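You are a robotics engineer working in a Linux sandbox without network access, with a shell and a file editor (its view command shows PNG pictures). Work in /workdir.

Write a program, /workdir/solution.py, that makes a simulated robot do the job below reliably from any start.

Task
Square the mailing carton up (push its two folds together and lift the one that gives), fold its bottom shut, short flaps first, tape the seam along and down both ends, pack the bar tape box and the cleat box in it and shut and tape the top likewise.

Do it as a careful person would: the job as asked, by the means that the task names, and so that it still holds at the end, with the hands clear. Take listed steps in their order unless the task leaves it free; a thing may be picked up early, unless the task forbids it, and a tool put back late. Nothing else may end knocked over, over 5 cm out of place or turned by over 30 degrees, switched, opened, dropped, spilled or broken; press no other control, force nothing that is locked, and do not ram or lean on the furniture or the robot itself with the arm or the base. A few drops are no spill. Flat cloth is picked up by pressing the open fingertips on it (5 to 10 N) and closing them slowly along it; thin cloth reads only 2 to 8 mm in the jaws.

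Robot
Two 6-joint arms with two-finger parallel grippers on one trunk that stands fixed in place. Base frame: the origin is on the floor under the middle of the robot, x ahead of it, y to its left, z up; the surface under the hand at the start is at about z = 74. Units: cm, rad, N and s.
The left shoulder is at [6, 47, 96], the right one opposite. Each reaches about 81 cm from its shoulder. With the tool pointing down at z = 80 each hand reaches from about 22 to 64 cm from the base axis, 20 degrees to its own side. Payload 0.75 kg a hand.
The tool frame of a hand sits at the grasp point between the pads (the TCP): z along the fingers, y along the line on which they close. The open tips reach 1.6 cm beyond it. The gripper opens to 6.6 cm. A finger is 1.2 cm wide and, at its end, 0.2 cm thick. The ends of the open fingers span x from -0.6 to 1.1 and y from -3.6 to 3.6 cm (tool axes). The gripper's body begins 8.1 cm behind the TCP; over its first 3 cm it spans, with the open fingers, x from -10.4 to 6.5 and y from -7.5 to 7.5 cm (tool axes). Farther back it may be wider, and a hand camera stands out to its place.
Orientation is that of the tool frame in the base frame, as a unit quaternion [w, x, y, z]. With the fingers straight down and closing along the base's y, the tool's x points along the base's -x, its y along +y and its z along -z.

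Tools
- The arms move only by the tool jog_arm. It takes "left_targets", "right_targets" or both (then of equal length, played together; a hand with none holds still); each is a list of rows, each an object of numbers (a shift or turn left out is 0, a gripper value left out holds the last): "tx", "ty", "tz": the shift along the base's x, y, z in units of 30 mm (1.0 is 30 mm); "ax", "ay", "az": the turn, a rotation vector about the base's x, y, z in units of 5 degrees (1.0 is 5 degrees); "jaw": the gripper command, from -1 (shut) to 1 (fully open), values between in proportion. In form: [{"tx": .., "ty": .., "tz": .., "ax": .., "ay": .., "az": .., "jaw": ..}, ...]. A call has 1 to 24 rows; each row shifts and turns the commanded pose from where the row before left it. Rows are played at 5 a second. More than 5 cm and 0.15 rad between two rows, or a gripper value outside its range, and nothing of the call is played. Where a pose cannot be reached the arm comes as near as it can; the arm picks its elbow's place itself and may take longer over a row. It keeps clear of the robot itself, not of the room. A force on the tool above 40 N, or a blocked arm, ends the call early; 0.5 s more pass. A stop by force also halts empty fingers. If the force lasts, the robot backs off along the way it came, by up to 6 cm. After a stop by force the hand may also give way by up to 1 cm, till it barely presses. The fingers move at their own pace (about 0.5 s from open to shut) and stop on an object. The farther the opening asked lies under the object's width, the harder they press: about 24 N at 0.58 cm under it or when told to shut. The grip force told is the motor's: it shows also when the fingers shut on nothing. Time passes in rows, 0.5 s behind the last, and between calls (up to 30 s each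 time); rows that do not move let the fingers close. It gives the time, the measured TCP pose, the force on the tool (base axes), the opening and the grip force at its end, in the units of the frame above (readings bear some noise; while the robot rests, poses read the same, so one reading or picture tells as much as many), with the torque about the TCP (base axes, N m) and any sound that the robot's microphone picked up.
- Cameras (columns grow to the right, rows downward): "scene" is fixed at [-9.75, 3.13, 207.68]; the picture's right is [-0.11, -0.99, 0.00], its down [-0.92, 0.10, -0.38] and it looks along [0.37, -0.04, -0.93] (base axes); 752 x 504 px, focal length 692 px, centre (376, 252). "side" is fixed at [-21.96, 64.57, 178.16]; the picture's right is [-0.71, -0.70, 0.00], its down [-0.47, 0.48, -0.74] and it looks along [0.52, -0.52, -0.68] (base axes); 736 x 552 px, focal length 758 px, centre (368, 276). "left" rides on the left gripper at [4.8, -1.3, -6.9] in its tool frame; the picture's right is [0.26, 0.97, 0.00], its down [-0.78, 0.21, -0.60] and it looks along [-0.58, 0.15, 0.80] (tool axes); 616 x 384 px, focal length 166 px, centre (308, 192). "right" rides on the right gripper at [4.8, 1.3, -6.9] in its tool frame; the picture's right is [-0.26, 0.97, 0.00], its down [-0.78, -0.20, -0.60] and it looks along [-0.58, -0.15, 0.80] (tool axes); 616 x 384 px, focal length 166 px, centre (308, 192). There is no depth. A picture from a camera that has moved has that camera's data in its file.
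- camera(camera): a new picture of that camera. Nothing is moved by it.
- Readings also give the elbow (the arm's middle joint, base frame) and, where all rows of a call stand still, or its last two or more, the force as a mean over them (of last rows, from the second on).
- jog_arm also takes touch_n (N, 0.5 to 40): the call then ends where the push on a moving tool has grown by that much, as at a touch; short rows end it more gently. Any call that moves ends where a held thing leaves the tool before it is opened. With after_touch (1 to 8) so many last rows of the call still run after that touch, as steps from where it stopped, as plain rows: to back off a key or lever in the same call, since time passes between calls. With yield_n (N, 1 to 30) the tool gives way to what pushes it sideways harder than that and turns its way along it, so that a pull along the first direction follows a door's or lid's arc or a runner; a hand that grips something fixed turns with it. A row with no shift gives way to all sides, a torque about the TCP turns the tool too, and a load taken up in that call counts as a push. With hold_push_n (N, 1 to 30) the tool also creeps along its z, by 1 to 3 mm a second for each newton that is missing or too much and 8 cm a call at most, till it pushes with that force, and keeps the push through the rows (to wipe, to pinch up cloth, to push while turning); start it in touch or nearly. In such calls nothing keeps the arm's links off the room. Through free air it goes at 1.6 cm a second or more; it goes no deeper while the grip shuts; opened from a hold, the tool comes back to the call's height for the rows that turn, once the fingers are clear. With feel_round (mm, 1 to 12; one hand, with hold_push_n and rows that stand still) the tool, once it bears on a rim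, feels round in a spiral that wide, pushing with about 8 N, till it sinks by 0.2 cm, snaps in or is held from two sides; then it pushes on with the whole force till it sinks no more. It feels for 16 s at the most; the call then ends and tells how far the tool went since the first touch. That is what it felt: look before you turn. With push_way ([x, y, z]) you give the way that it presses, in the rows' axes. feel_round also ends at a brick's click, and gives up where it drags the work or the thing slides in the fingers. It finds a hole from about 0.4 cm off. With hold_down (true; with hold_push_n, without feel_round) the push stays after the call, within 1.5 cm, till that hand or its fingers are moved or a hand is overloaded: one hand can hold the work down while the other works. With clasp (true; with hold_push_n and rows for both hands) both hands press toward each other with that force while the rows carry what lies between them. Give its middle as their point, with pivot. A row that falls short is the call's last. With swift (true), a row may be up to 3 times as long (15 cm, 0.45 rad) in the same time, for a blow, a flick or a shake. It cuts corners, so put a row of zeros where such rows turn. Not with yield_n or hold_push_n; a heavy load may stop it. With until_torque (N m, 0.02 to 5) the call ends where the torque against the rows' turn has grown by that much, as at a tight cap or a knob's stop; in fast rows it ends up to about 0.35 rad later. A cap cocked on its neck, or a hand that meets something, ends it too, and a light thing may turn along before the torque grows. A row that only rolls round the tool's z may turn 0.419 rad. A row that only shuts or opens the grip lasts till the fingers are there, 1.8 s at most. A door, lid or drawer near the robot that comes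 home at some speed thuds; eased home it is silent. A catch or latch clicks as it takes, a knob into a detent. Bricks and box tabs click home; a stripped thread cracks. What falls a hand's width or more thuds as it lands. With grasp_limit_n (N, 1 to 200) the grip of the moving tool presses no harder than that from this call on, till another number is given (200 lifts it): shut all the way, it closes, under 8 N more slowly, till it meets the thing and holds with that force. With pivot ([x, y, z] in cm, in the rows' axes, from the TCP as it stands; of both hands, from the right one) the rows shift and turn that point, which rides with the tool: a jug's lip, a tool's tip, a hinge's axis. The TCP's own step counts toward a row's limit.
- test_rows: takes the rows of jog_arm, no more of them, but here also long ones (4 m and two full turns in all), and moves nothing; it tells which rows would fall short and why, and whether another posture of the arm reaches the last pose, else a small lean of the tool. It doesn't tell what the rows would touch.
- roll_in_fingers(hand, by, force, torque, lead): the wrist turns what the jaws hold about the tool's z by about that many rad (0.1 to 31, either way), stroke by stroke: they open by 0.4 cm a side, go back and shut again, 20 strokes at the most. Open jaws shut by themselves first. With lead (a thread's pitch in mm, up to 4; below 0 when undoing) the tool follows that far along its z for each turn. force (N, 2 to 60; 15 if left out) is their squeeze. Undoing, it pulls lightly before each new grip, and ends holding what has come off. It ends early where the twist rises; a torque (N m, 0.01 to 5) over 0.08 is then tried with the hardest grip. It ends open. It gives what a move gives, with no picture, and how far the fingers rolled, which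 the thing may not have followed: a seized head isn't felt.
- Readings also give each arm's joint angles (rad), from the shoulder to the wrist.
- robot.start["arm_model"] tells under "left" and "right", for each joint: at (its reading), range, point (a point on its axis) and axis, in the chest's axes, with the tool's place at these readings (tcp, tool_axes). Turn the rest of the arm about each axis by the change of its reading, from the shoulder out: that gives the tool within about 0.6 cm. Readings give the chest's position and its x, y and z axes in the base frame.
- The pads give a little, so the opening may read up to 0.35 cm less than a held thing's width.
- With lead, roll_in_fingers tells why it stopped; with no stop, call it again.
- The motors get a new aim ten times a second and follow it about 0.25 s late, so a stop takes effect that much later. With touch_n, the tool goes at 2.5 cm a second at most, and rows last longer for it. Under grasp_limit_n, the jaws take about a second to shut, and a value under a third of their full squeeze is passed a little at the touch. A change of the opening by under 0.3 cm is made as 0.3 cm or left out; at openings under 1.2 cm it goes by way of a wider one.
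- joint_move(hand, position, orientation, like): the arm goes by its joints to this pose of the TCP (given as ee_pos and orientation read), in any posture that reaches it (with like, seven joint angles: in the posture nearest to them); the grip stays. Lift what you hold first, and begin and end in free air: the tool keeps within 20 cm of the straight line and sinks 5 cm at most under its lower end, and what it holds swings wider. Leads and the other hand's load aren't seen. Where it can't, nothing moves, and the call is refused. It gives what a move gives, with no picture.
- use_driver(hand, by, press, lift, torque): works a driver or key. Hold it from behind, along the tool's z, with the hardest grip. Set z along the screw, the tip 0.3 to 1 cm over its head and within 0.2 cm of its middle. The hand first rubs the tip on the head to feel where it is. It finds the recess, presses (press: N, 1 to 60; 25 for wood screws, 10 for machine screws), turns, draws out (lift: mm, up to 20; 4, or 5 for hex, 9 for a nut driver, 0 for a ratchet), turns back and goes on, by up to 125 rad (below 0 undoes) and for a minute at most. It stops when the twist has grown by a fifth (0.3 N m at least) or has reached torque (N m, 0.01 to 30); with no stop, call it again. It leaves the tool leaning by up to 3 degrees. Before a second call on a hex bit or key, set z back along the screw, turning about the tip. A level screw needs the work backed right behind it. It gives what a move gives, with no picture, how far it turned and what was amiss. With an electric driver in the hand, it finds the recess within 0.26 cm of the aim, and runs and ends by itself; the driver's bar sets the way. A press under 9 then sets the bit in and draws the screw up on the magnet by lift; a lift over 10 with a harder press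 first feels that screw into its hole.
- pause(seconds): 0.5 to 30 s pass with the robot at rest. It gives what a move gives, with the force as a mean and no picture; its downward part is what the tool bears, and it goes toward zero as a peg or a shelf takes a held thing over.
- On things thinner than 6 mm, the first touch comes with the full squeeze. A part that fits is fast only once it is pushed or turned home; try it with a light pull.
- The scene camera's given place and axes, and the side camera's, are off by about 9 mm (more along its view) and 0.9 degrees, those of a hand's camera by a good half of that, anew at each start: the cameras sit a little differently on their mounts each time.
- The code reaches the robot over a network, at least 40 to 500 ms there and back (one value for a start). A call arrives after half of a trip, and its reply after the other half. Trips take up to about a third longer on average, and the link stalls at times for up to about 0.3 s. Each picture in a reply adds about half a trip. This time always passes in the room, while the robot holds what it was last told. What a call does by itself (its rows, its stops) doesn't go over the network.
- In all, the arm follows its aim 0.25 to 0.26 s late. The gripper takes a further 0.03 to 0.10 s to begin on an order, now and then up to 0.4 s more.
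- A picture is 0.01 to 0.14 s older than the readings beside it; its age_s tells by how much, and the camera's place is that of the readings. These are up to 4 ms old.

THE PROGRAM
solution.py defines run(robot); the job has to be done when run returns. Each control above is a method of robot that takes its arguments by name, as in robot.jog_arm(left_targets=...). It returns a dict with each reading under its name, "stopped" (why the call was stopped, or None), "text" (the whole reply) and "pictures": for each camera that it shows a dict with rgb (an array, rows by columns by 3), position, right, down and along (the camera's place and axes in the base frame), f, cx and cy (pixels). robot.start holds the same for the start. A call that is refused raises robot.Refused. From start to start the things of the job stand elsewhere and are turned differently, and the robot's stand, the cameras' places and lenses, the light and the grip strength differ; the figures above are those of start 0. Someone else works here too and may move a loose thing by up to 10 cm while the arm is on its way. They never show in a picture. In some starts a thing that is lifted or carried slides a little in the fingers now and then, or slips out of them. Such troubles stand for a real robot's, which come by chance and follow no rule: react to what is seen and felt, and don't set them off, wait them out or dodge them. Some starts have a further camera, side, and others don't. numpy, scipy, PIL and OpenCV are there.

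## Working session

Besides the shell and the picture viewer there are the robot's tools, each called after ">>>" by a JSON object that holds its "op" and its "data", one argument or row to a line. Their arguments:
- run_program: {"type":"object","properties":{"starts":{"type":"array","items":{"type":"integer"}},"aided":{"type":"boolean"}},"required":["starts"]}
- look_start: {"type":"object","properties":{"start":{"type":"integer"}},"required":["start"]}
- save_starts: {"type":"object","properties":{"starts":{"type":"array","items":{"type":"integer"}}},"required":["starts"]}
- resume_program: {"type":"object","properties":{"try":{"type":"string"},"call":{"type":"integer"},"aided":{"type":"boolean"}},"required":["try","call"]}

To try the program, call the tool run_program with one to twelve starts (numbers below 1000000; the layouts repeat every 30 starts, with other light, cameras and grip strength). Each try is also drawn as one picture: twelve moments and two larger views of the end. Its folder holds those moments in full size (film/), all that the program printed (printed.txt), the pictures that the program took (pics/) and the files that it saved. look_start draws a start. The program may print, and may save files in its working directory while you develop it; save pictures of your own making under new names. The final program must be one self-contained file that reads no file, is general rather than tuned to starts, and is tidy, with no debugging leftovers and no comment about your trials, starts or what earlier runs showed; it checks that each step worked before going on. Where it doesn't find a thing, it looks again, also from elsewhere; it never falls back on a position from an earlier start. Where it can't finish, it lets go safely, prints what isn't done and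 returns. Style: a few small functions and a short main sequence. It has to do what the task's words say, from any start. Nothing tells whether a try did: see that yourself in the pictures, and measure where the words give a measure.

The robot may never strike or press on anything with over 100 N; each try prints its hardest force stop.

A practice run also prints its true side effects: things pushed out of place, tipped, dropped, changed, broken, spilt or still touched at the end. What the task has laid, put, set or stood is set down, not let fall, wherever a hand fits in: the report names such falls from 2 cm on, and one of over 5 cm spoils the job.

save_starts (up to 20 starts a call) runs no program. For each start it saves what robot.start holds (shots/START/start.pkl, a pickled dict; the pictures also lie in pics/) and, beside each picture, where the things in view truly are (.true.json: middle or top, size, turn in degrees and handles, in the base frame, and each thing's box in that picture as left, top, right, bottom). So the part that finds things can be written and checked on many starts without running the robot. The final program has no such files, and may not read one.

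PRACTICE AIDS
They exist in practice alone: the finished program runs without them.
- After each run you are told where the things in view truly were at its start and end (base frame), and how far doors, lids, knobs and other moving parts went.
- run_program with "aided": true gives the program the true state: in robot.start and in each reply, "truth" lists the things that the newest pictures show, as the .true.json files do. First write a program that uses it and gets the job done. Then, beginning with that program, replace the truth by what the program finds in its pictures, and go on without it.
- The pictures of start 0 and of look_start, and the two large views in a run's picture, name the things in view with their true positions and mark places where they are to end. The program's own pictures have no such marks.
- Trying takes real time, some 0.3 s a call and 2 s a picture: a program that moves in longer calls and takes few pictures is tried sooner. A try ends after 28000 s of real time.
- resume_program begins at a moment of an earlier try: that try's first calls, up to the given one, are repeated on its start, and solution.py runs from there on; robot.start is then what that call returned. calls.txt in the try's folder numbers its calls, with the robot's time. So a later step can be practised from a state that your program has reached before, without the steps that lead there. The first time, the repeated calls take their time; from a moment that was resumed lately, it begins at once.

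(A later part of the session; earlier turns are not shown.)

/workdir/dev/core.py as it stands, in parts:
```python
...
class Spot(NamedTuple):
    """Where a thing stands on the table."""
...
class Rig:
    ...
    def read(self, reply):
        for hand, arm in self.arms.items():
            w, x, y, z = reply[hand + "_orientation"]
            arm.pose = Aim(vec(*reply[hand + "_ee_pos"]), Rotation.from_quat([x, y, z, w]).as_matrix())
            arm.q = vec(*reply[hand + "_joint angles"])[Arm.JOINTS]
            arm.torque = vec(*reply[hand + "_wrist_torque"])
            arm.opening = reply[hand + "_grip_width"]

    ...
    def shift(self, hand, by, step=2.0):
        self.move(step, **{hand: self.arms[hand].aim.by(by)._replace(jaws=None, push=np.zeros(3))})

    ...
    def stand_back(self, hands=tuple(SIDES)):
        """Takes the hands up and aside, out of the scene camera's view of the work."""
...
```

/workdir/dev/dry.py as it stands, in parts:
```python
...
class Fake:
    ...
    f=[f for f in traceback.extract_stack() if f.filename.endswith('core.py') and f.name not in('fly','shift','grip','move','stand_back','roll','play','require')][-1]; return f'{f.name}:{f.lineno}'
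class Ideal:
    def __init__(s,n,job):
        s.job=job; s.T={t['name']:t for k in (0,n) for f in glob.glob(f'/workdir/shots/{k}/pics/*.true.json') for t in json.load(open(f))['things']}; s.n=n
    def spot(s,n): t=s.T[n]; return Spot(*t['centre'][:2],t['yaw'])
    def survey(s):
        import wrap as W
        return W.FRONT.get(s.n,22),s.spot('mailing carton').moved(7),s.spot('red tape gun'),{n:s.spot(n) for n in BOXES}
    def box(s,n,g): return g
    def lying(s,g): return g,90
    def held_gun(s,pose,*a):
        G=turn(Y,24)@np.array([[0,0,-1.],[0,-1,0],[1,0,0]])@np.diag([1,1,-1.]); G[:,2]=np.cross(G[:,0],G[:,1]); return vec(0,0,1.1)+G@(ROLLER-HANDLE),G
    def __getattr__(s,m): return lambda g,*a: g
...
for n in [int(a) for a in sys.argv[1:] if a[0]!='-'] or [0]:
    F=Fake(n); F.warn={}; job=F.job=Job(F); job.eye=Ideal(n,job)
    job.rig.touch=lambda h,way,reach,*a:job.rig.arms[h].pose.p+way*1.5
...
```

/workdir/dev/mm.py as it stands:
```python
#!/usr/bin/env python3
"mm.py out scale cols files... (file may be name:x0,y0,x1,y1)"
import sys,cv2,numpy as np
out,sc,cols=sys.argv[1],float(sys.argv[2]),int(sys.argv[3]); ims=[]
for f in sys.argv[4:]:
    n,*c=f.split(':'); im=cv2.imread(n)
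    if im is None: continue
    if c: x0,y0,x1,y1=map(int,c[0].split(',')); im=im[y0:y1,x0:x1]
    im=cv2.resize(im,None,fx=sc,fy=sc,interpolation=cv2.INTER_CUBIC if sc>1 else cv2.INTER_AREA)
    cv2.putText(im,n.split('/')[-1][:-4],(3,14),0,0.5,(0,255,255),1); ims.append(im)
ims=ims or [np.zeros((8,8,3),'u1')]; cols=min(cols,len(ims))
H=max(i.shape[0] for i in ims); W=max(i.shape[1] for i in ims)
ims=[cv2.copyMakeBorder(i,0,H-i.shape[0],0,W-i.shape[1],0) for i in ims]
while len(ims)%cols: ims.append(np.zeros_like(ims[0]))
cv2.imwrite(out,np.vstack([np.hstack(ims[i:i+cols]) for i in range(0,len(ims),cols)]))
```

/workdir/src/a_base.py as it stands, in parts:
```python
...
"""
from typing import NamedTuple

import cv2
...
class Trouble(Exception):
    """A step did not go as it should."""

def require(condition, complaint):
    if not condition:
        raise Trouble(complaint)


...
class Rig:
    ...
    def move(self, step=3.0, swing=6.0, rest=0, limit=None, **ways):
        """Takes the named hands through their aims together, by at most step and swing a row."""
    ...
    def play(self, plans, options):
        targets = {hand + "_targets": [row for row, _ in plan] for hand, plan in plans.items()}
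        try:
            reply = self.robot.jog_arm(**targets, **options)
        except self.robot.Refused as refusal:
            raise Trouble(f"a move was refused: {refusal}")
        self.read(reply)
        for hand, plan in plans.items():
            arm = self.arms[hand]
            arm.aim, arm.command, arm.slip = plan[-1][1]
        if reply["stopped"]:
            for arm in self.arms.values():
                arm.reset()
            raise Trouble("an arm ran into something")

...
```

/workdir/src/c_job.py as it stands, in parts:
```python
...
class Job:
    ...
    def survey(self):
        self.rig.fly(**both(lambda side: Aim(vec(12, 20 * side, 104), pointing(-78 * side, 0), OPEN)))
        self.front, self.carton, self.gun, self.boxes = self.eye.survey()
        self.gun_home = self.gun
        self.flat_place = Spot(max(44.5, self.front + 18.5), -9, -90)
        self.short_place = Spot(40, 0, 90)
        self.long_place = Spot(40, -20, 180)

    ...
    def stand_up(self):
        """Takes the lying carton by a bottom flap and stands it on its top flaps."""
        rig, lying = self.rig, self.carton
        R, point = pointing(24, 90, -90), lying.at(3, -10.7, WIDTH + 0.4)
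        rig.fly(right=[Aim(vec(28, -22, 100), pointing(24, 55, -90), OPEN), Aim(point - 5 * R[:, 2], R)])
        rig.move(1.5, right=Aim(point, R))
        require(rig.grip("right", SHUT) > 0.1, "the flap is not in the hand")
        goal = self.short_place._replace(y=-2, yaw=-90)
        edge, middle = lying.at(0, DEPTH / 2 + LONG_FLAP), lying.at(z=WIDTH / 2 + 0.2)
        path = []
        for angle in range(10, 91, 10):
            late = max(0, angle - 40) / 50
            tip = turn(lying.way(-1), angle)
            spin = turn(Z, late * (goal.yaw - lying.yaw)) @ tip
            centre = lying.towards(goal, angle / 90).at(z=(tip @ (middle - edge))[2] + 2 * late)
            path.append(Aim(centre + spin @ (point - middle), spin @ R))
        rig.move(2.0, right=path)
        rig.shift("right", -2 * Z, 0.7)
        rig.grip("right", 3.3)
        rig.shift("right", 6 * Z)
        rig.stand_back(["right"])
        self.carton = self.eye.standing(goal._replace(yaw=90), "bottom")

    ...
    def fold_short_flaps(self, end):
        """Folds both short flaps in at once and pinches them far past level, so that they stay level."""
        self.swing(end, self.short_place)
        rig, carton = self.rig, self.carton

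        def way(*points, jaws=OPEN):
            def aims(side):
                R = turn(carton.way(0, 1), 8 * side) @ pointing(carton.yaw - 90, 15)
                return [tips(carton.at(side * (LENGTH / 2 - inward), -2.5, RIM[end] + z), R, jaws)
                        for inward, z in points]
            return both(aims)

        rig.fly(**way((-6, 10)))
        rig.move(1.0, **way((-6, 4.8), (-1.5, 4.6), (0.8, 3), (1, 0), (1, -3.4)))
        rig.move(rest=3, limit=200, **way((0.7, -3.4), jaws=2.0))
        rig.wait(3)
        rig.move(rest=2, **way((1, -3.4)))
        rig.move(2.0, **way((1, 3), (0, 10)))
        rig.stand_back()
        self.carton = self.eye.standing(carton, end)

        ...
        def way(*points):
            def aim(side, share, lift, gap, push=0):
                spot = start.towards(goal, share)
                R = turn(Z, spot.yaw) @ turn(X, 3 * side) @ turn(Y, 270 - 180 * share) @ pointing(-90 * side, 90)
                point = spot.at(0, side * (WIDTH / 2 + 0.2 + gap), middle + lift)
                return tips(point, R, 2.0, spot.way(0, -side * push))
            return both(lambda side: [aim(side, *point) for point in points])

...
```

>>> {"op": "resume_program", "data": {
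  "try": "061_start1",
  "call": 93,
  "aided": true
}}

```text
start 1: the program ran to its end; ended at 214 s after 13 calls; force stops 0; side effects: none; picture: runs/062_start1/film.png
truly, at the start (base frame, cm): mailing carton middle [45.1, -15.7, 74.2], turned -55.0 degrees; bar tape box middle [57.0, 7.0, 76.5], turned -90.0 degrees; mailing carton inside top [41.4, -18.3, 81.3], turned -55.0 degrees; cleat box middle [42.5, 4.6, 75.5], turned -46.0 degrees; mailing carton back bottom flap middle [46.1, -32.2, 75.1], turned to 0.0 degrees (shut 90.0, open 0.0); mailing carton back wall middle [53.2, -27.2, 75.1], turned to 178.0 degrees (shut 90.0, open 0.0); mailing carton front bottom flap middle [38.0, -20.7, 74.2], turned to 0.0 degrees (shut 90.0, open 0.0); mailing carton left bottom flap middle [36.6, -18.0, 74.8], turned to 0.0 degrees (shut 90.0, open 0.0); mailing carton left wall middle [43.3, -13.3, 74.8], turned to 2.0 degrees (shut 90.0, open 0.0); mailing carton back top flap middle [60.2, -22.2, 75.1], turned to 0.0 degrees (shut 90.0, open 0.0); red tape gun middle [53.7, -53.2, 76.9], turned 15.0 degrees; mailing carton front top flap middle [52.1, -10.8, 74.2], turned to 0.0 degrees (shut 90.0, open 0.0); mailing carton left top flap middle [50.1, -8.5, 74.8], turned to 0.0 degrees (shut 90.0, open 0.0)
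truly, at the end (base frame, cm): mailing carton middle [33.3, 0.4, 86.1], turned -93.0 degrees; bar tape box middle [52.6, 27.1, 76.5], turned -89.0 degrees; mailing carton inside top [40.5, 0.0, 90.6], turned -93.0 degrees; cleat box middle [35.4, 27.0, 75.5], turned -89.0 degrees; mailing carton back bottom flap middle [47.6, -1.3, 94.8], turned to -0.8 degrees (shut 90.0, open 0.0); mailing carton right bottom flap middle [39.8, -10.6, 94.4], turned to 1.3 degrees (shut 90.0, open 0.0); mailing carton back wall middle [47.6, -1.3, 86.1], turned to 93.6 degrees (shut 90.0, open 0.0); mailing carton right wall middle [39.9, -10.6, 86.1], turned to 86.4 degrees (shut 90.0, open 0.0); mailing carton front bottom flap middle [33.3, 0.4, 94.8], turned to 0.1 degrees (shut 90.0, open 0.0); mailing carton left bottom flap middle [41.0, 9.7, 94.4], turned to 0.4 degrees (shut 90.0, open 0.0); mailing carton left wall middle [41.0, 9.7, 86.1], turned to 86.4 degrees (shut 90.0, open 0.0); mailing carton back top flap middle [47.6, -1.3, 77.5], turned to -0.0 degrees (shut 90.0, open 0.0); mailing carton right top flap middle [39.8, -10.6, 77.9], turned to 0.0 degrees (shut 90.0, open 0.0); mailing carton front top flap middle [33.4, 0.4, 77.5], turned to 1.5 degrees (shut 90.0, open 0.0); mailing carton left top flap middle [41.0, 9.7, 77.9], turned to 0.0 degrees (shut 90.0, open 0.0); carton leaflet middle [79.5, 5.2, 87.3], turned -80.0 degrees
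truly, parts that move: mailing carton back bottom flap turns from 90 (shut) to 0 (open) degrees: 0 at the start, -2.8 to 1.4 on the way, -0.8 at the end; mailing carton back wall turns from 90 (shut) to 0 (open) degrees: 178 at the start, 45 to 178 on the way, 93.6 at the end; mailing carton front bottom flap turns from 90 (shut) to 0 (open) degrees: 0 at the start, -0.1 to 0.1 on the way, 0.1 at the end; mailing carton left bottom flap turns from 90 (shut) to 0 (open) degrees: 0 at the start, 0 to 0.4 on the way, 0.4 at the end; mailing carton left wall turns from 90 (shut) to 0 (open) degrees: 2 at the start, 2 to 135 on the way, 86.4 at the end; mailing carton back top flap turns from 90 (shut) to 0 (open) degrees: 0 at the start, 0 to 0 on the way, -0 at the end; mailing carton front top flap turns from 90 (shut) to 0 (open) degrees: 0 at the start, 0 to 1.5 on the way, 1.5 at the end; mailing carton left top flap turns from 90 (shut) to 0 (open) degrees: 0 at the start, 0 to 0 on the way, 0 at the end
```

```bash
cd /workdir; d=$(dev/last); cut -c1-220 $d/log.txt; python3 dev/mm.py m.png 0.8 7 $(for i in $d/w*.png; do echo $i:190,70,530,400; done)
```

```text
== stand 93 t 192.2 real 0
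#96 stand_up:488 R [37.4 -3.6 88.3] d[ 0.1  0.1 -0.1] F[-3. -5.  4.] T[ 0.12 -0.02 -0.09] w6.6
      box [47.3, 1.1, 74.2] yaw -80 tilt 0 wall 90.0 b:0,1,0,-1 t:0,0,0,0
#98 stand_up:489 R [37.3 -3.3 88.5] d[0.  0.4 0.1] F[-2. -3.  4.] T[-0.12 -0.19 -0.07] w0.26
      box [47.3, 1.1, 74.2] yaw -80 tilt 0 wall 90.8 b:0,1,0,1 t:0,0,0,0
#100 stand_up:499 R [47.4 -4.9 98.2] d[ 0.2  0.1 -0.6] F[-13. -10.  -4.] T[-0.05 -0.14  0.09] w0.22
      box [33.2, -0.2, 87.1] yaw -92 tilt 88 wall 86.6 b:0,1,0,-3 t:0,0,1,0
#102 stand_up:500 R [47.5 -4.7 97. ] d[0.3 0.3 0.2] F[11. 10.  8.] T[-0.48  0.1  -0.12] w0.22
      box [33.1, 0.1, 86.5] yaw -93 tilt 90 wall 86.5 b:0,1,0,-1 t:0,0,2,-0
#104 stand_up:501 R [47.5 -4.8 96.8] d[0.3 0.2 0. ] F[6. 5. 1.] T[-0.06  0.02 -0.03] w3.32
      box [33.3, 0.4, 86.1] yaw -93 tilt 90 wall 86.4 b:0,1,0,-1 t:0,0,2,-0
#105 stand_up:502 R [47.5 -4.8 96.8] d[0.3 0.2 0. ] F[6. 5. 1.] T[-0.06  0.02 -0.03] w3.32
      box [33.3, 0.4, 86.1] yaw -93 tilt 90 wall 86.4 b:0,1,0,-1 t:0,0,2,-0
TROUBLE stand a way is out of the arm's reach [('stand_up', 502), ('shift', 282), ('logged', 78), ('move', 241), ('rows', 183), ('require', 32)]
```

View /workdir/m.png

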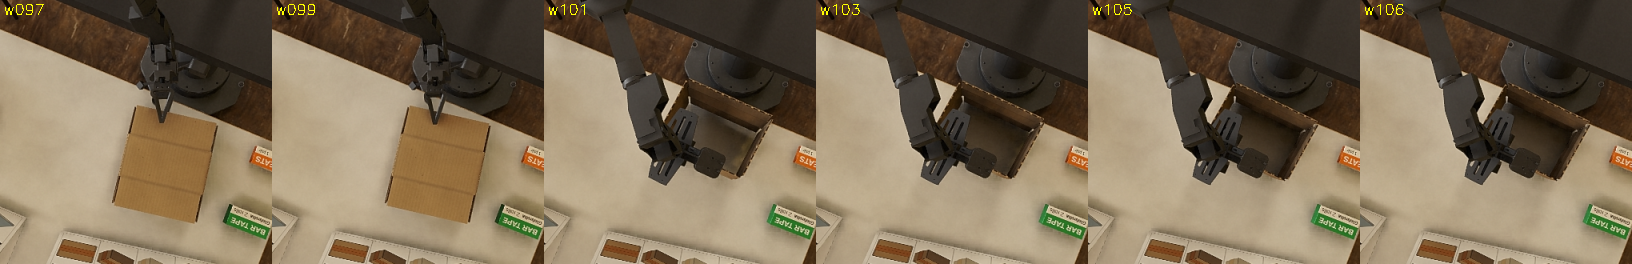

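```bash
cd /workdir; python3 - <<'E'
s=open('src/c_job.py').read()
s=s.replace("goal = self.short_place._replace(y=-2, yaw=-90)","goal = self.short_place._replace(y=-7.5, yaw=-90)")
s=s.replace("self.short_place = Spot(40, 0, 90)","self.short_place = Spot(40, -6, 90)")
s=s.replace("""        rig.shift("right", 6 * Z)
        rig.stand_back(["right"])
        self.carton = self.eye.standing(goal._replace(yaw=90)""","""        rig.shift("right", 4.5 * Z - 3 * Y)
        rig.stand_back(["right"])
        self.carton = self.eye.standing(goal._replace(yaw=90)""")
open('src/c_job.py','w').write(s)
s=open('dev/dry.py').read()
s=s.replace("    def lying(s,g): return g,90\n","""    def lying(s,g): return Spot(g.x+U(-1.5,1.5),g.y+U(0,5),g.yaw+U(-8,8)),90
    def flat(s,g): return Spot(g.x+U(-1,1),g.y+U(-1,1),g.yaw+U(-5,5))
    def standing(s,g,*a): return Spot(g.x+U(-1.7,1.7),g.y+U(-1.7,1.7),g.yaw+U(-6,6))
    shut=standing
""").replace("class Ideal:","U=np.random.uniform\nclass Ideal:")
s=s.replace("    F=Fake(n);","    np.random.seed(n); n%=30; F=Fake(n);")
open('dev/dry.py','w').write(s)
E
nproc; (for i in $(seq 0 15); do python3 dev/dry.py $i & [ $((i%4)) = 3 ] && wait; done; wait) 2>&1 | grep -v "dry done"; dev/prep from=061:stand to=tape1 watch=short1,long1
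```

```text
2
6 warn ('turn_over:652', 'left') [ 41.24 -12.09  83.41] [0.8  1.19 0.99 1.95 1.   2.43] 0.0 0.0
6 warn ('fold_long_flaps:565', 'left') [37.68 -7.15 90.57] [ 1.01  0.57  1.53  0.54  0.17 -0.6 ] 0.0 0.1
5 warn ('fold_long_flaps:565', 'left') [36.49 -7.85 90.57] [ 1.04  0.57  1.53  0.41  0.16 -0.46] 0.0 0.1
8 warn ('turn_over:652', 'left') [ 38.74 -15.52  83.48] [0.9  1.19 1.   2.09 0.89 2.36] 0.0 0.0
10 warn ('fold_long_flaps:565', 'left') [38.14 -6.34 90.57] [ 1.    0.56  1.55  0.64  0.17 -0.71] 0.0 0.1
15 warn ('fold_long_flaps:565', 'left') [38.05 -6.78 90.57] [ 1.    0.57  1.54  0.59  0.17 -0.66] 0.0 0.1
resume 061_start1 call 93
```

>>> {"op": "resume_program", "data": {
  "try": "061_start1",
  "call": 93,
  "aided": true
}}

```text
start 1: the program ran to its end; ended at 252 s after 30 calls; force stops 0; side effects: mail carton right is still touched; mail carton left is still touched; mail carton left bottom is still touched; mail carton right bottom is still touched; picture: runs/063_start1/film.png
truly, at the start (base frame, cm): mailing carton middle [45.1, -15.7, 74.2], turned -55.0 degrees; bar tape box middle [57.0, 7.0, 76.5], turned -90.0 degrees; mailing carton inside top [41.4, -18.3, 81.3], turned -55.0 degrees; cleat box middle [42.5, 4.6, 75.5], turned -46.0 degrees; mailing carton back bottom flap middle [46.1, -32.2, 75.1], turned to 0.0 degrees (shut 90.0, open 0.0); mailing carton back wall middle [53.2, -27.2, 75.1], turned to 178.0 degrees (shut 90.0, open 0.0); mailing carton front bottom flap middle [38.0, -20.7, 74.2], turned to 0.0 degrees (shut 90.0, open 0.0); mailing carton left bottom flap middle [36.6, -18.0, 74.8], turned to 0.0 degrees (shut 90.0, open 0.0); mailing carton left wall middle [43.3, -13.3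, 74.8], turned to 2.0 degrees (shut 90.0, open 0.0); mailing carton back top flap middle [60.2, -22.2, 75.1], turned to 0.0 degrees (shut 90.0, open 0.0); red tape gun middle [53.7, -53.2, 76.9], turned 15.0 degrees; mailing carton front top flap middle [52.1, -10.8, 74.2], turned to 0.0 degrees (shut 90.0, open 0.0); mailing carton left top flap middle [50.1, -8.5, 74.8], turned to 0.0 degrees (shut 90.0, open 0.0)
truly, at the end (base frame, cm): mailing carton middle [33.2, 1.4, 86.1], turned -96.0 degrees; bar tape box middle [52.6, 27.1, 76.5], turned -89.0 degrees; mailing carton inside top [40.4, 0.7, 90.6], turned -96.0 degrees; cleat box middle [35.4, 27.0, 75.5], turned -89.0 degrees; mailing carton left bottom flap middle [41.2, 8.7, 87.8], turned to 147.1 degrees (shut 90.0, open 0.0); mailing carton right bottom flap middle [39.5, -7.9, 87.7], turned to 151.4 degrees (shut 90.0, open 0.0); mailing carton left wall middle [41.4, 10.6, 86.1], turned to 88.6 degrees (shut 90.0, open 0.0); mailing carton right wall middle [39.3, -9.6, 86.1], turned to 88.6 degrees (shut 90.0, open 0.0); mailing carton back wall middle [47.5, -0.4, 86.1], turned to 91.4 degrees (shut 90.0, open 0.0); mailing carton left top flap middle [41.4, 10.6, 77.9], turned to 0.0 degrees (shut 90.0, open 0.0); mailing carton back bottom flap middle [47.6, -0.4, 94.8], turned to -1.5 degrees (shut 90.0, open 0.0); mailing carton front bottom flap middle [33.1, 1.4, 94.8], turned to -1.5 degrees (shut 90.0, open 0.0); mailing carton back top flap middle [47.4, -0.4, 77.5], turned to 2.1 degrees (shut 90.0, open 0.0); mailing carton front top flap middle [33.2, 1.4, 77.5], turned to 0.0 degrees (shut 90.0, open 0.0); carton leaflet middle [79.5, 5.2, 87.3], turned -80.0 degrees
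truly, parts that move: mailing carton back bottom flap turns from 90 (shut) to 0 (open) degrees: 0 at the start, -2.8 to 1.4 on the way, -1.5 at the end; mailing carton back wall turns from 90 (shut) to 0 (open) degrees: 178 at the start, 89.3 to 178 on the way, 91.4 at the end; mailing carton front bottom flap turns from 90 (shut) to 0 (open) degrees: 0 at the start, -1.9 to 0.4 on the way, -1.5 at the end; mailing carton left bottom flap turns from 90 (shut) to 0 (open) degrees: 0 at the start, 0 to 147.1 on the way, 147.1 at the end; mailing carton left wall turns from 90 (shut) to 0 (open) degrees: 2 at the start, 2 to 90.7 on the way, 88.6 at the end; mailing carton back top flap turns from 90 (shut) to 0 (open) degrees: 0 at the start, -0.7 to 2.1 on the way, 2.1 at the end; mailing carton front top flap turns from 90 (shut) to 0 (open) degrees: 0 at the start, 0 to 4.4 on the way, 0 at the end; mailing carton left top flap turns from 90 (shut) to 0 (open) degrees: 0 at the start, 0 to 0 on the way, 0 at the end
```

```bash
cd /workdir; d=$(dev/last); cut -c1-220 $d/log.txt; python3 dev/mm.py m.png 0.8 7 $(for i in $d/w*.png; do echo $i:170,70,510,400; done)
```

```text
== stand 93 t 192.2 real 0
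  see 103 standing (40.4, -5.5, 87.0) box [33.3, -4.4, 86.1] yaw -93 tilt 90 wall 84.0 b:0,1,0,-1 t:0,0,2,0
== short1 103 t 217.1 real 27
#105 swing:519 R [33.  -9.1 96.6] d[-0.2  0.1 -0.1] F[6. 9. 0.] T[-0.08  0.   -0.09] w4.52
      box [33.3, -4.4, 86.1] yaw -93 tilt 90 wall 84.0 b:0,1,0,-1 t:0,0,2,0
#107 swing:520 R [33.  -9.1 96.5] d[-0.2  0.1 -0.1] F[3. 4. 0.] T[ 0.11 -0.07  0.06] w0.22
      box [33.2, -4.4, 86.2] yaw -95 tilt 90 wall 84.5 b:0,1,0,-1 t:0,0,1,0
#109 swing:521 R [33.1 -4.1 97.8] d[ 0.1 -0.1 -0.4] F[-4. -7. -2.] T[-0.06  0.1   0.12] w0.22
      box [32.9, 0.6, 87.4] yaw -92 tilt 93 wall 84.8 b:0,1,-2,-1 t:0,0,1,0
#111 swing:522 R [33.  -4.  96.6] d[-0.  0. -0.] F[ 0. -0.  4.] T[-0.02  0.01 -0.05] w0.22
      box [32.9, 0.7, 86.2] yaw -92 tilt 90 wall 84.4 b:0,1,0,-1 t:0,0,1,0
#113 swing:523 R [32.9 -3.9 96.6] d[-0.1  0.1 -0.1] F[2. 2. 1.] T[-0.04  0.06 -0.03] w3.32
      box [32.8, 0.7, 86.1] yaw -92 tilt 90 wall 84.4 b:0,1,0,-1 t:0,0,1,0
#115 swing:524 R [ 33.   -3.9 101.2] d[ 0.   0.1 -0.4] F[ 1.  1. -4.] T[ 0.06 -0.03  0.13] w3.32
      box [32.8, 0.7, 86.1] yaw -92 tilt 90 wall 84.4 b:0,1,0,-1 t:0,0,1,0
  see 118 standing (40.0, 0.4, 88.0) box [32.8, 0.7, 86.1] yaw -92 tilt 90 wall 84.4 b:0,1,0,-1 t:0,0,1,0
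#120 fold_short_flaps:542 L [42.4  9.2 89.8] d[ 0.  -0.3  0.6] F[ 0. -1.  7.] T[-0.12  0.11 -0.04] w6.6 R [41.8 -8.9 89.7] d[ 0.  -0.   0.4] F[2. 0. 5.] T[0.06 0.11 0.04] w6.6
      box [33.0, 1.5, 86.1] yaw -95 tilt 90 wall 87.3 b:113,118,-2,-2 t:0,0,4,-1
STOP stopped in row 4 (right hand): the held thing left the tool; the commanded pose is now the measured one
#122 fold_short_flaps:543 L [42.7  9.9 89.5] d[0. 0. 0.] F[-2.  2.  0.] T[-0.07 -0.08  0.01] w2.12 R [42.  -9.5 89.4] d[0. 0. 0.] F[1. 2. 2.] T[-0.14  0.04  0.02] w1.98
      box [33.2, 1.4, 86.1] yaw -96 tilt 90 wall 88.6 b:147,151,-2,-2 t:0,0,0,2
TROUBLE short1 an arm ran into something [('<lambda>', 675), ('fold_short_flaps', 543), ('logged', 78), ('move', 244), ('play', 260)]
```

View /workdir/m.png

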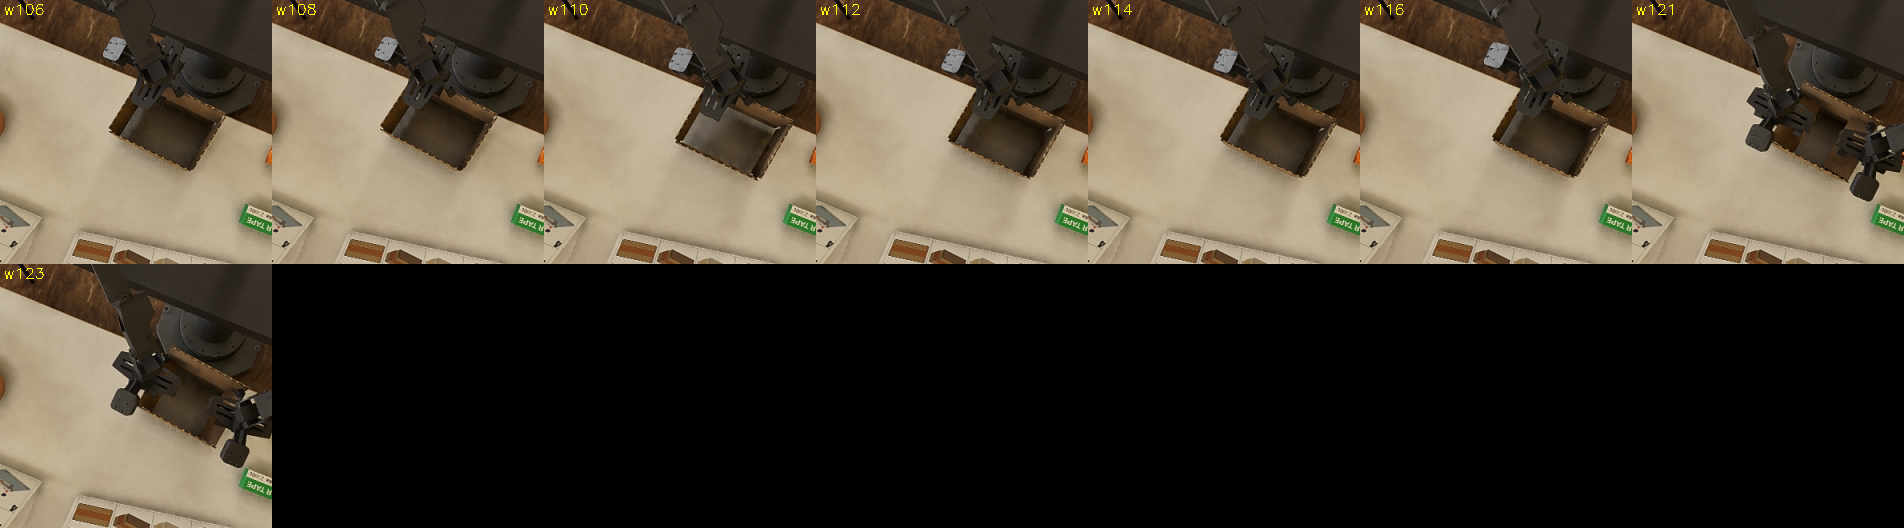

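```bash
cd /workdir; python3 - <<'E'
s=open('src/a_base.py').read()
s=s.replace('''from typing import NamedTuple
''','''from contextlib import suppress
from typing import NamedTuple
''')
s=s.replace('''def require(condition''','''class Slipped(Trouble):
    """Something left the fingers."""


def require(condition''')
s=s.replace('''            raise Trouble("an arm ran into something")''','''            raise (Slipped if "left the tool" in reply["stopped"] else Trouble)(reply["stopped"])''')
open('src/a_base.py','w').write(s)
s=open('src/c_job.py').read()
s=s.replace('''        rig.move(rest=3, limit=200, **way((0.7, -3.4), jaws=2.0))
''','''        with suppress(Slipped):
            rig.move(rest=3, limit=200, **way((0.5, -3.4), jaws=1.7))
''')
open('src/c_job.py','w').write(s)
E
dev/prep from=063:short1 to=tape1 watch=fold_short_flaps,long1 "x=job.short_place=Spot(40,-6,90)"
```

```text
resume 063_start1 call 103
```

>>> {"op": "resume_program", "data": {
  "try": "063_start1",
  "call": 103,
  "aided": true
}}

```text
start 1: the program ran to its end; ended at 287 s after 38 calls; force stops 0; side effects: mail carton back bottom is still touched; mail carton front bottom is still touched; picture: runs/064_start1/film.png
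truly, at the start (base frame, cm): mailing carton middle [45.1, -15.7, 74.2], turned -55.0 degrees; bar tape box middle [57.0, 7.0, 76.5], turned -90.0 degrees; mailing carton inside top [41.4, -18.3, 81.3], turned -55.0 degrees; cleat box middle [42.5, 4.6, 75.5], turned -46.0 degrees; mailing carton back bottom flap middle [46.1, -32.2, 75.1], turned to 0.0 degrees (shut 90.0, open 0.0); mailing carton back wall middle [53.2, -27.2, 75.1], turned to 178.0 degrees (shut 90.0, open 0.0); mailing carton front bottom flap middle [38.0, -20.7, 74.2], turned to 0.0 degrees (shut 90.0, open 0.0); mailing carton left bottom flap middle [36.6, -18.0, 74.8], turned to 0.0 degrees (shut 90.0, open 0.0); mailing carton left wall middle [43.3, -13.3, 74.8], turned to 2.0 degrees (shut 90.0, open 0.0); mailing carton back top flap middle [60.2, -22.2, 75.1], turned to 0.0 degrees (shut 90.0, open 0.0); red tape gun middle [53.7, -53.2, 76.9], turned 15.0 degrees; mailing carton front top flap middle [52.1, -10.8, 74.2], turned to 0.0 degrees (shut 90.0, open 0.0); mailing carton left top flap middle [50.1, -8.5, 74.8], turned to 0.0 degrees (shut 90.0, open 0.0)
truly, at the end (base frame, cm): mailing carton middle [42.5, -26.6, 86.1], turned -4.0 degrees; bar tape box middle [52.6, 27.1, 76.5], turned -89.0 degrees; mailing carton inside top [43.1, -19.5, 90.6], turned -4.0 degrees; cleat box middle [35.4, 27.0, 75.5], turned -89.0 degrees; mailing carton left bottom flap middle [36.1, -18.8, 90.8], turned to 90.4 degrees (shut 90.0, open 0.0); mailing carton back bottom flap middle [42.7, -15.8, 91.2], turned to 90.4 degrees (shut 90.0, open 0.0); mailing carton front bottom flap middle [42.8, -23.1, 91.3], turned to 89.1 degrees (shut 90.0, open 0.0); mailing carton left wall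 middle [32.6, -18.7, 86.1], turned to 92.6 degrees (shut 90.0, open 0.0); mailing carton back wall middle [43.0, -12.3, 86.1], turned to 87.4 degrees (shut 90.0, open 0.0); mailing carton right bottom flap middle [49.3, -20.1, 90.7], turned to 91.4 degrees (shut 90.0, open 0.0); mailing carton right wall middle [52.9, -20.2, 86.1], turned to 92.6 degrees (shut 90.0, open 0.0); mailing carton left top flap middle [32.6, -18.7, 77.9], turned to 0.0 degrees (shut 90.0, open 0.0); mailing carton back top flap middle [43.0, -12.3, 77.5], turned to -0.1 degrees (shut 90.0, open 0.0); mailing carton front top flap middle [42.5, -26.5, 77.5], turned to 1.5 degrees (shut 90.0, open 0.0); red tape gun middle [53.7, -53.2, 76.9], turned 15.0 degrees
truly, parts that move: mailing carton back bottom flap turns from 90 (shut) to 0 (open) degrees: 0 at the start, -2.8 to 90.4 on the way, 90.4 at the end; mailing carton back wall turns from 90 (shut) to 0 (open) degrees: 178 at the start, 87.4 to 178 on the way, 87.4 at the end; mailing carton front bottom flap turns from 90 (shut) to 0 (open) degrees: 0 at the start, -1.9 to 90.4 on the way, 89.1 at the end; mailing carton left bottom flap turns from 90 (shut) to 0 (open) degrees: 0 at the start, 0 to 155.1 on the way, 90.4 at the end; mailing carton left wall turns from 90 (shut) to 0 (open) degrees: 2 at the start, 2 to 92.6 on the way, 92.6 at the end; mailing carton back top flap turns from 90 (shut) to 0 (open) degrees: 0 at the start, -1.2 to 2.6 on the way, -0.1 at the end; mailing carton front top flap turns from 90 (shut) to 0 (open) degrees: 0 at the start, 0 to 4.1 on the way, 1.5 at the end; mailing carton left top flap turns from 90 (shut) to 0 (open) degrees: 0 at the start, 0 to 0 on the way, 0 at the end
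```

```bash
cd /workdir; d=$(dev/last); cut -c1-220 $d/log.txt; python3 dev/mm.py m.png 0.8 7 $(for i in $d/w*.png; do echo $i:140,50,480,380; done)
```

```text
== short1 103 t 217.3 real 0
#105 fold_short_flaps:547 L [43.   3.4 90. ] d[-0.  -0.2  0.7] F[ 1. -1.  6.] T[-0.05  0.21 -0.07] w6.6 R [ 42.1 -14.7  89.7] d[0.1 0.1 0.4] F[1. 0. 7.] T[0.06 0.08 0.11] w6.6
      box [33.6, -3.9, 86.1] yaw -97 tilt 90 wall 87.3 b:112,119,-2,-2 t:0,0,4,-1
STOP stopped in row 4 (left hand): the held thing left the tool; the commanded pose is now the measured one
#107 fold_short_flaps:549 L [43.2  4.3 89.4] d[0. 0. 0.] F[-2.  0.  0.] T[-0.1  -0.09 -0.04] w1.76 R [ 42.1 -15.4  89.3] d[0. 0. 0.] F[1. 2. 1.] T[-0.09  0.15 -0.05] w1.78
      box [33.6, -4.7, 86.2] yaw -97 tilt 90 wall 92.0 b:155,155,-2,-2 t:0,0,1,1
#110 fold_short_flaps:551 L [43.2  3.9 89.4] d[0.2 0.3 0.1] F[-6. 10.  1.] T[-0.08 -0.06  0.02] w6.6 R [ 42.  -14.9  89.3] d[ 0.  -0.1  0. ] F[-6. -6.  2.] T[ 0.14 -0.01 -0.02] w6.58
      box [33.6, -4.6, 86.1] yaw -97 tilt 90 wall 91.8 b:122,123,-2,-2 t:0,0,1,1
#112 fold_short_flaps:552 L [ 43.2   4.6 102. ] d[ 0.2 -0.  -0.7] F[-0. -0. -4.] T[-0.03 -0.1   0.08] w6.58 R [ 42.1 -15.6 102.3] d[ 0.2  0.2 -0.4] F[-0.  2. -3.] T[ 0.05 -0.07 -0.1 ] w6.58
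      box [33.4, -4.6, 86.1] yaw -97 tilt 90 wall 91.1 b:87,92,-2,-2 t:0,0,1,1
  see 115 standing (40.5, -5.3, 83.0) box [33.4, -4.6, 86.1] yaw -97 tilt 90 wall 91.1 b:87,92,-2,-2 t:0,0,1,1
== long1 115 t 241.1 real 27
#117 swing:524 R [33.1 -8.4 96.3] d[-0.   0.1 -0.3] F[5. 8. 1.] T[-0.06  0.02 -0.1 ] w4.48
      box [33.4, -4.6, 86.1] yaw -97 tilt 90 wall 91.1 b:87,92,-2,-2 t:0,0,1,1
#119 swing:525 R [33.1 -8.4 96.3] d[-0.1  0.  -0.3] F[ 4.  5. -0.] T[ 0.08 -0.06 -0.07] w0.22
      box [33.5, -4.6, 86.2] yaw -99 tilt 90 wall 90.9 b:87,92,0,-1 t:0,0,1,1
#121 swing:526 R [ 44.  -26.8  98.2] d[-0.   0.1  0.1] F[-7. -2. -3.] T[-0.1  -0.07 -0.08] w0.22
      box [40.4, -26.5, 88.0] yaw -2 tilt 90 wall 88.2 b:87,92,-2,-1 t:0,0,1,1
#123 swing:527 R [ 43.9 -27.   96.8] d[-0.1  0.   0.2] F[1. 1. 2.] T[-0.06  0.06 -0.1 ] w0.22
      box [40.4, -26.5, 86.5] yaw -3 tilt 90 wall 88.2 b:87,92,-2,-1 t:0,0,1,1
#125 swing:528 R [ 43.9 -26.9  96.6] d[-0.1  0.1  0. ] F[-4. -1.  0.] T[-0.03 -0.09 -0.09] w3.32
      box [40.6, -26.5, 86.1] yaw -2 tilt 90 wall 88.1 b:87,91,-1,-1 t:0,0,1,1
#127 swing:529 R [ 44.2 -26.9 101.6] d[ 0.1  0.1 -0.1] F[ 1.  0. -4.] T[ 0.07 -0.06  0.11] w3.32
      box [40.6, -26.5, 86.1] yaw -2 tilt 90 wall 88.1 b:87,91,-1,-1 t:0,0,1,1
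  see 130 standing (41.1, -19.4, 178.0) box [40.6, -26.5, 86.1] yaw -2 tilt 90 wall 88.1 b:87,91,-1,-1 t:0,0,1,1
#132 fold_long_flaps:573 L [ 41.1 -13.9  94.7] d[1.5 0.3 2. ] F[ 4. -2.  9.] T[-0.1   0.25  0.01] w6.56 R [ 37.6 -22.8  93.8] d[ 0.8 -0.1  0.8] F[ 5.  2. 10.] T[0.06 0.04 0.01] w0.0
      box [40.5, -26.4, 86.1] yaw -5 tilt 90 wall 87.5 b:89,91,80,61 t:0,0,2,-0
#134 fold_long_flaps:574 R [ 39.  -22.5  93. ] d[-0.7  1.3  1.4] F[-16.  -3.  18.] T[-0.07  0.08 -0.16] w0.0
      box [41.9, -26.2, 86.1] yaw -5 tilt 90 wall 92.6 b:90,91,90,66 t:0,0,2,3
#136 fold_long_flaps:575 L [ 38.  -18.5  92.5] d[ 0.  -0.3  0.2] F[-3.  7. 19.] T[ 0.21 -0.45  0.07] w6.58
      box [42.5, -26.6, 86.1] yaw -4 tilt 90 wall 92.6 b:90,91,90,90 t:0,0,2,0
#138 fold_long_flaps:577 R [ 38.6 -32.1 104.5] d[ 0.1  0.2 -0.1] F[ 0.  1. -4.] T[ 0.07 -0.07  0.02] w0.0
      box [42.5, -26.6, 86.1] yaw -4 tilt 90 wall 92.6 b:90,91,89,90 t:0,0,2,-0
  see 141 shut (42.8, -19.5, 176.0) box [42.5, -26.6, 86.1] yaw -4 tilt 90 wall 92.6 b:90,91,89,90 t:0,0,2,-0
end 141 real 79
```

View /workdir/m.png

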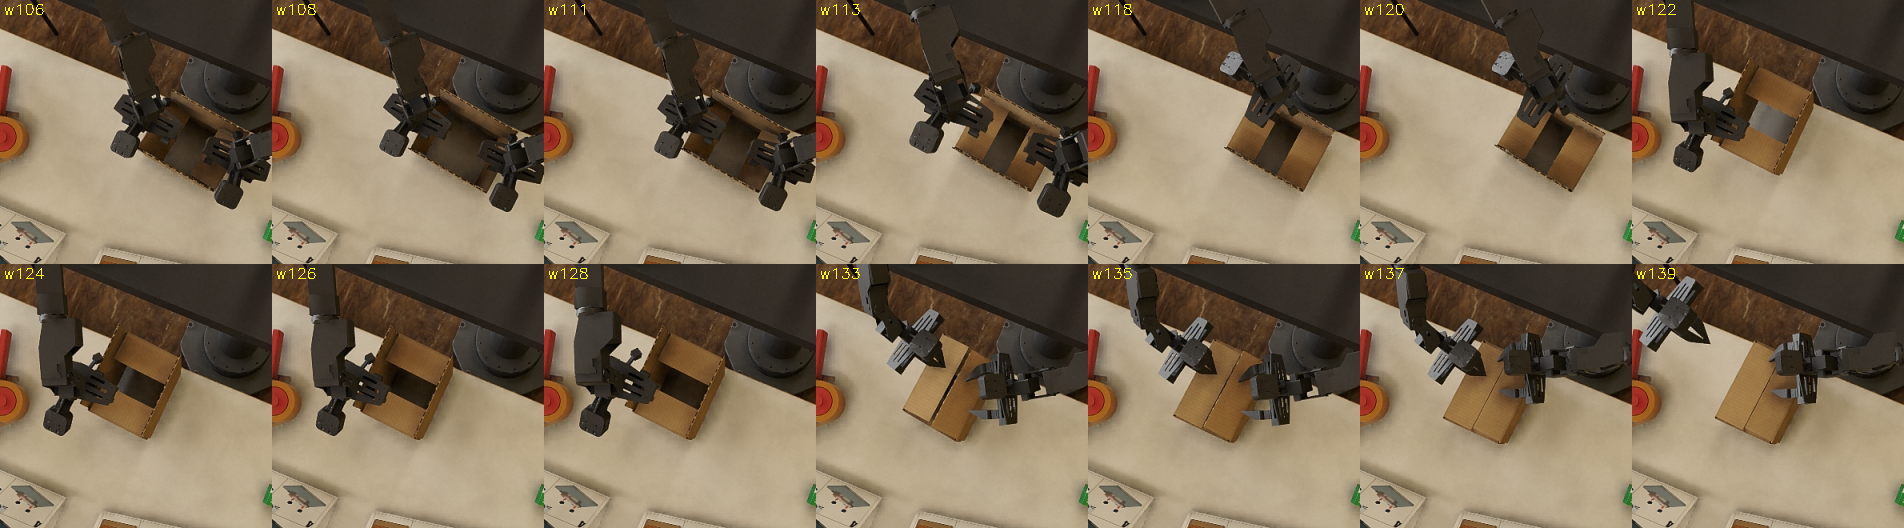

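```bash
cd /workdir; dev/prep from=064:tape1 to=over watch=tape1
```

```text
resume 064_start1 call 141
```

>>> {"op": "resume_program", "data": {
  "try": "064_start1",
  "call": 141,
  "aided": true
}}

```text
start 1: the program ran to its end; ended at 399 s after 51 calls; force stops 0; side effects: none; picture: runs/065_start1/film.png
truly, at the start (base frame, cm): mailing carton middle [45.1, -15.7, 74.2], turned -55.0 degrees; bar tape box middle [57.0, 7.0, 76.5], turned -90.0 degrees; mailing carton inside top [41.4, -18.3, 81.3], turned -55.0 degrees; cleat box middle [42.5, 4.6, 75.5], turned -46.0 degrees; mailing carton back bottom flap middle [46.1, -32.2, 75.1], turned to 0.0 degrees (shut 90.0, open 0.0); mailing carton back wall middle [53.2, -27.2, 75.1], turned to 178.0 degrees (shut 90.0, open 0.0); mailing carton front bottom flap middle [38.0, -20.7, 74.2], turned to 0.0 degrees (shut 90.0, open 0.0); mailing carton left bottom flap middle [36.6, -18.0, 74.8], turned to 0.0 degrees (shut 90.0, open 0.0); mailing carton left wall middle [43.3, -13.3, 74.8], turned to 2.0 degrees (shut 90.0, open 0.0); mailing carton back top flap middle [60.2, -22.2, 75.1], turned to 0.0 degrees (shut 90.0, open 0.0); red tape gun middle [53.7, -53.2, 76.9], turned 15.0 degrees; mailing carton front top flap middle [52.1, -10.8, 74.2], turned to 0.0 degrees (shut 90.0, open 0.0); mailing carton left top flap middle [50.1, -8.5, 74.8], turned to 0.0 degrees (shut 90.0, open 0.0)
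truly, at the end (base frame, cm): mailing carton middle [45.6, -26.5, 86.1], turned -1.0 degrees; bar tape box middle [52.6, 27.1, 76.5], turned -89.0 degrees; mailing carton inside top [45.7, -19.3, 90.6], turned -1.0 degrees; cleat box middle [35.4, 27.0, 75.5], turned -89.0 degrees; mailing carton left bottom flap middle [38.8, -19.0, 90.8], turned to 90.0 degrees (shut 90.0, open 0.0); mailing carton front bottom flap middle [45.7, -22.9, 91.3], turned to 89.3 degrees (shut 90.0, open 0.0); mailing carton left wall middle [35.2, -19.1, 86.1], turned to 92.6 degrees (shut 90.0, open 0.0); mailing carton back bottom flap middle [45.1, -15.7, 91.2], turned to 90.3 degrees (shut 90.0, open 0.0); mailing carton right bottom flap middle [52.0, -19.5, 90.7], turned to 91.4 degrees (shut 90.0, open 0.0); mailing carton front top flap middle [45.6, -26.4, 77.5], turned to 0.8 degrees (shut 90.0, open 0.0); mailing carton left top flap middle [35.2, -19.1, 77.9], turned to 0.0 degrees (shut 90.0, open 0.0); mailing carton back wall middle [45.1, -12.1, 86.1], turned to 87.4 degrees (shut 90.0, open 0.0); mailing carton right wall middle [55.6, -19.4, 86.1], turned to 92.6 degrees (shut 90.0, open 0.0); red tape gun middle [54.4, -54.2, 76.9], turned 12.0 degrees; mailing carton back top flap middle [45.1, -12.2, 77.5], turned to 1.0 degrees (shut 90.0, open 0.0); mailing carton right top flap middle [55.6, -19.4, 77.9], turned to 0.0 degrees (shut 90.0, open 0.0)
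truly, parts that move: mailing carton back bottom flap turns from 90 (shut) to 0 (open) degrees: 0 at the start, -1.5 to 90.4 on the way, 90.3 at the end; mailing carton back wall turns from 90 (shut) to 0 (open) degrees: 178 at the start, 87.4 to 178 on the way, 87.4 at the end; mailing carton front bottom flap turns from 90 (shut) to 0 (open) degrees: 0 at the start, -1.9 to 90.4 on the way, 89.3 at the end; mailing carton left bottom flap turns from 90 (shut) to 0 (open) degrees: 0 at the start, 0 to 155.1 on the way, 90 at the end; mailing carton left wall turns from 90 (shut) to 0 (open) degrees: 2 at the start, 2 to 92.6 on the way, 92.6 at the end; mailing carton back top flap turns from 90 (shut) to 0 (open) degrees: 0 at the start, -1.2 to 2.6 on the way, 1 at the end; mailing carton front top flap turns from 90 (shut) to 0 (open) degrees: 0 at the start, -1 to 4.1 on the way, 0.8 at the end; mailing carton left top flap turns from 90 (shut) to 0 (open) degrees: 0 at the start, 0 to 0 on the way, 0 at the end
```

```bash
cd /workdir; d=$(dev/last); cut -c1-220 $d/log.txt; python3 dev/mm.py m.png 0.75 6 $(for i in $d/w*.png; do echo $i:40,50,460,400; done)
```

```text
== tape1 141 t 286.3 real 0
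  see 144 gun (53.7, -53.2, 15.0) 
  see 146 gun (53.7, -53.2, 15.0) 
#147 take_gun:589 R [ 48.5 -56.5  77.8] d[-0.3 -0.2 -0.2] F[-3. -0.  4.] T[0.05 0.   0.03] w6.6
      box [42.5, -26.6, 86.1] yaw -4 tilt 90 wall 92.6 b:90,91,89,90 t:0,0,2,-0
#149 take_gun:590 R [ 48.6 -56.4  77.8] d[-0.2 -0.2 -0.2] F[-1. -1.  3.] T[ 0.19 -0.2   0.14] w2.2
      roller [ 28.3 -33.  -14.5] u 90 lean 20 beta 90 play -0 (42.8, -19.5, 176.0)
#151 take_gun:593 R [ 54.5 -54.9  98.7] d[ 0.  -0.1 -1.4] F[12. -4. -4.] T[-0.14  0.47  0.06] w2.16
      roller [ 34.4 -31.6   2.6] u 103 lean 18 beta 39 play 1 (42.8, -19.5, 176.0)
   held: roller [12.84  3.9  16.02] beta 39 play 1
   held: roller [12.21  3.45 16.48] beta 37 play 0
#158 tape:622 R [ 50.8 -22.6 106.8] d[ 1.2 -1.2  0.2] F[16.  1. -3.] T[-0.05 -0.84  0.15] w2.24
      roller [11.6 -0.7 -5.2] u 162 lean 4 beta 35 play -4 (42.8, -19.5, 176.0)
#160 tape:623 R [ 50.1 -22.3 111.2] d[ 1.2 -1.   0. ] F[ 7. -0. -9.] T[ 0.05 -0.96 -0.03] w2.24
      roller [11.7 -0.4 -0.6] u 159 lean 4 beta 35 play -5 (42.8, -19.5, 176.0)
#162 tape:624 R [ 48.4 -22.  112.5] d[ 1.1 -0.8  0.9] F[13.  2.  3.] T[-0.01 -0.47 -0.06] w2.24
      roller [11.   0.2  1. ] u 156 lean 5 beta 34 play -4 (42.8, -19.5, 176.0)
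#164 tape:625 R [ 41.1 -20.8 112.6] d[ 0.4 -0.1  1.4] F[8. 2. 3.] T[ 0.02 -0.09  0.13] w2.22
      roller [4.1 1.4 1.3] u 155 lean 7 beta 33 play -3 (42.8, -19.4, 176.0)
#166 tape:626 L [ 44.9 -11.9  92.3] d[ 0.3 -0.  -0.1] F[ 2. -1. 18.] T[-0.3   0.62 -0.07] w6.6
      box [42.5, -26.6, 86.1] yaw -4 tilt 90 wall 92.5 b:90,91,89,90 t:0,0,1,0
#168 tape:628 R [ 29.4 -20.  111.5] d[ 0.1 -0.1  1.3] F[5. 3. 2.] T[-0.09  0.13  0.05] w2.18
      roller [-4.8  1.4  1.3] u 147 lean 7 beta 33 play -1 (42.8, -19.4, 176.0)
#170 tape:629 R [ 14.7 -18.8 104.2] d[ 0.1 -0.3  1.1] F[2. 0. 0.] T[-0.14  0.53  0.06] w2.16
      roller [-12.3   1.2  -0.7] u 122 lean 6 beta 32 play 2 (42.8, -19.4, 176.0)
#172 tape:630 R [ 18.8 -18.8 105.4] d[-0.9  0.1  1. ] F[-10.   5.  -3.] T[-0.06  1.43 -0.34] w2.28
      roller [-11.6   2.7  -1. ] u 127 lean 6 beta 31 play 7 (44.9, -19.3, 179.0)
#174 tape:631 R [ 19.1 -18.7 100. ] d[-1.   0.2  1. ] F[-10.  -0.   2.] T[-0.14  1.21 -0.13] w2.28
      roller [-11.6   2.7  -6.2] u 126 lean 6 beta 32 play 7 (45.4, -19.3, 179.0)
#176 tape:632 R [ 24.8 -19.7 106. ] d[-0.2 -0.2  0.6] F[-5. -2. -8.] T[ 0.1   0.14 -0.08] w2.24
      roller [-16.6   2.4  -5.8] u 160 lean 7 beta 31 play 7 (45.4, -19.3, 179.0)
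#178 tape:633 R [ 20.8 -19.  117.6] d[-0.   0.3  0.8] F[ -4.  -3. -10.] T[ 0.11  0.13 -0.08] w2.24
      roller [-22.2   2.9   5.6] u 164 lean 7 beta 31 play 6 (45.4, -19.3, 179.0)
#183 put_gun_back:598 R [ 48.8 -56.3  79.3] d[-0.1 -0.   1. ] F[-9.  1.  2.] T[-0.1  -0.41  0.05] w2.16
      roller [ 24.5 -35.5 -14.6] u 94 lean 14 beta 84 play 2 (45.4, -19.3, 179.0)
#185 put_gun_back:599 R [ 48.8 -56.3  79.3] d[-0.1 -0.   1. ] F[-5.  1.  1.] T[-0.04 -0.11  0.07] w6.56
      box [45.6, -26.5, 86.1] yaw -1 tilt 90 wall 92.6 b:90,91,89,90 t:0,0,1,1
#187 put_gun_back:600 R [ 48.9 -56.3  89. ] d[ 0.  -0.   0.7] F[ 0. -1. -4.] T[ 0.03 -0.04  0.1 ] w6.56
      box [45.6, -26.5, 86.1] yaw -1 tilt 90 wall 92.6 b:90,91,89,90 t:0,0,1,1
  see 189 gun (54.4, -54.2, 12.0) 
  see 192 shut (45.4, -19.3, 179.0) box [45.6, -26.5, 86.1] yaw -1 tilt 90 wall 92.6 b:90,91,89,90 t:0,0,1,1
end 192 real 157
```

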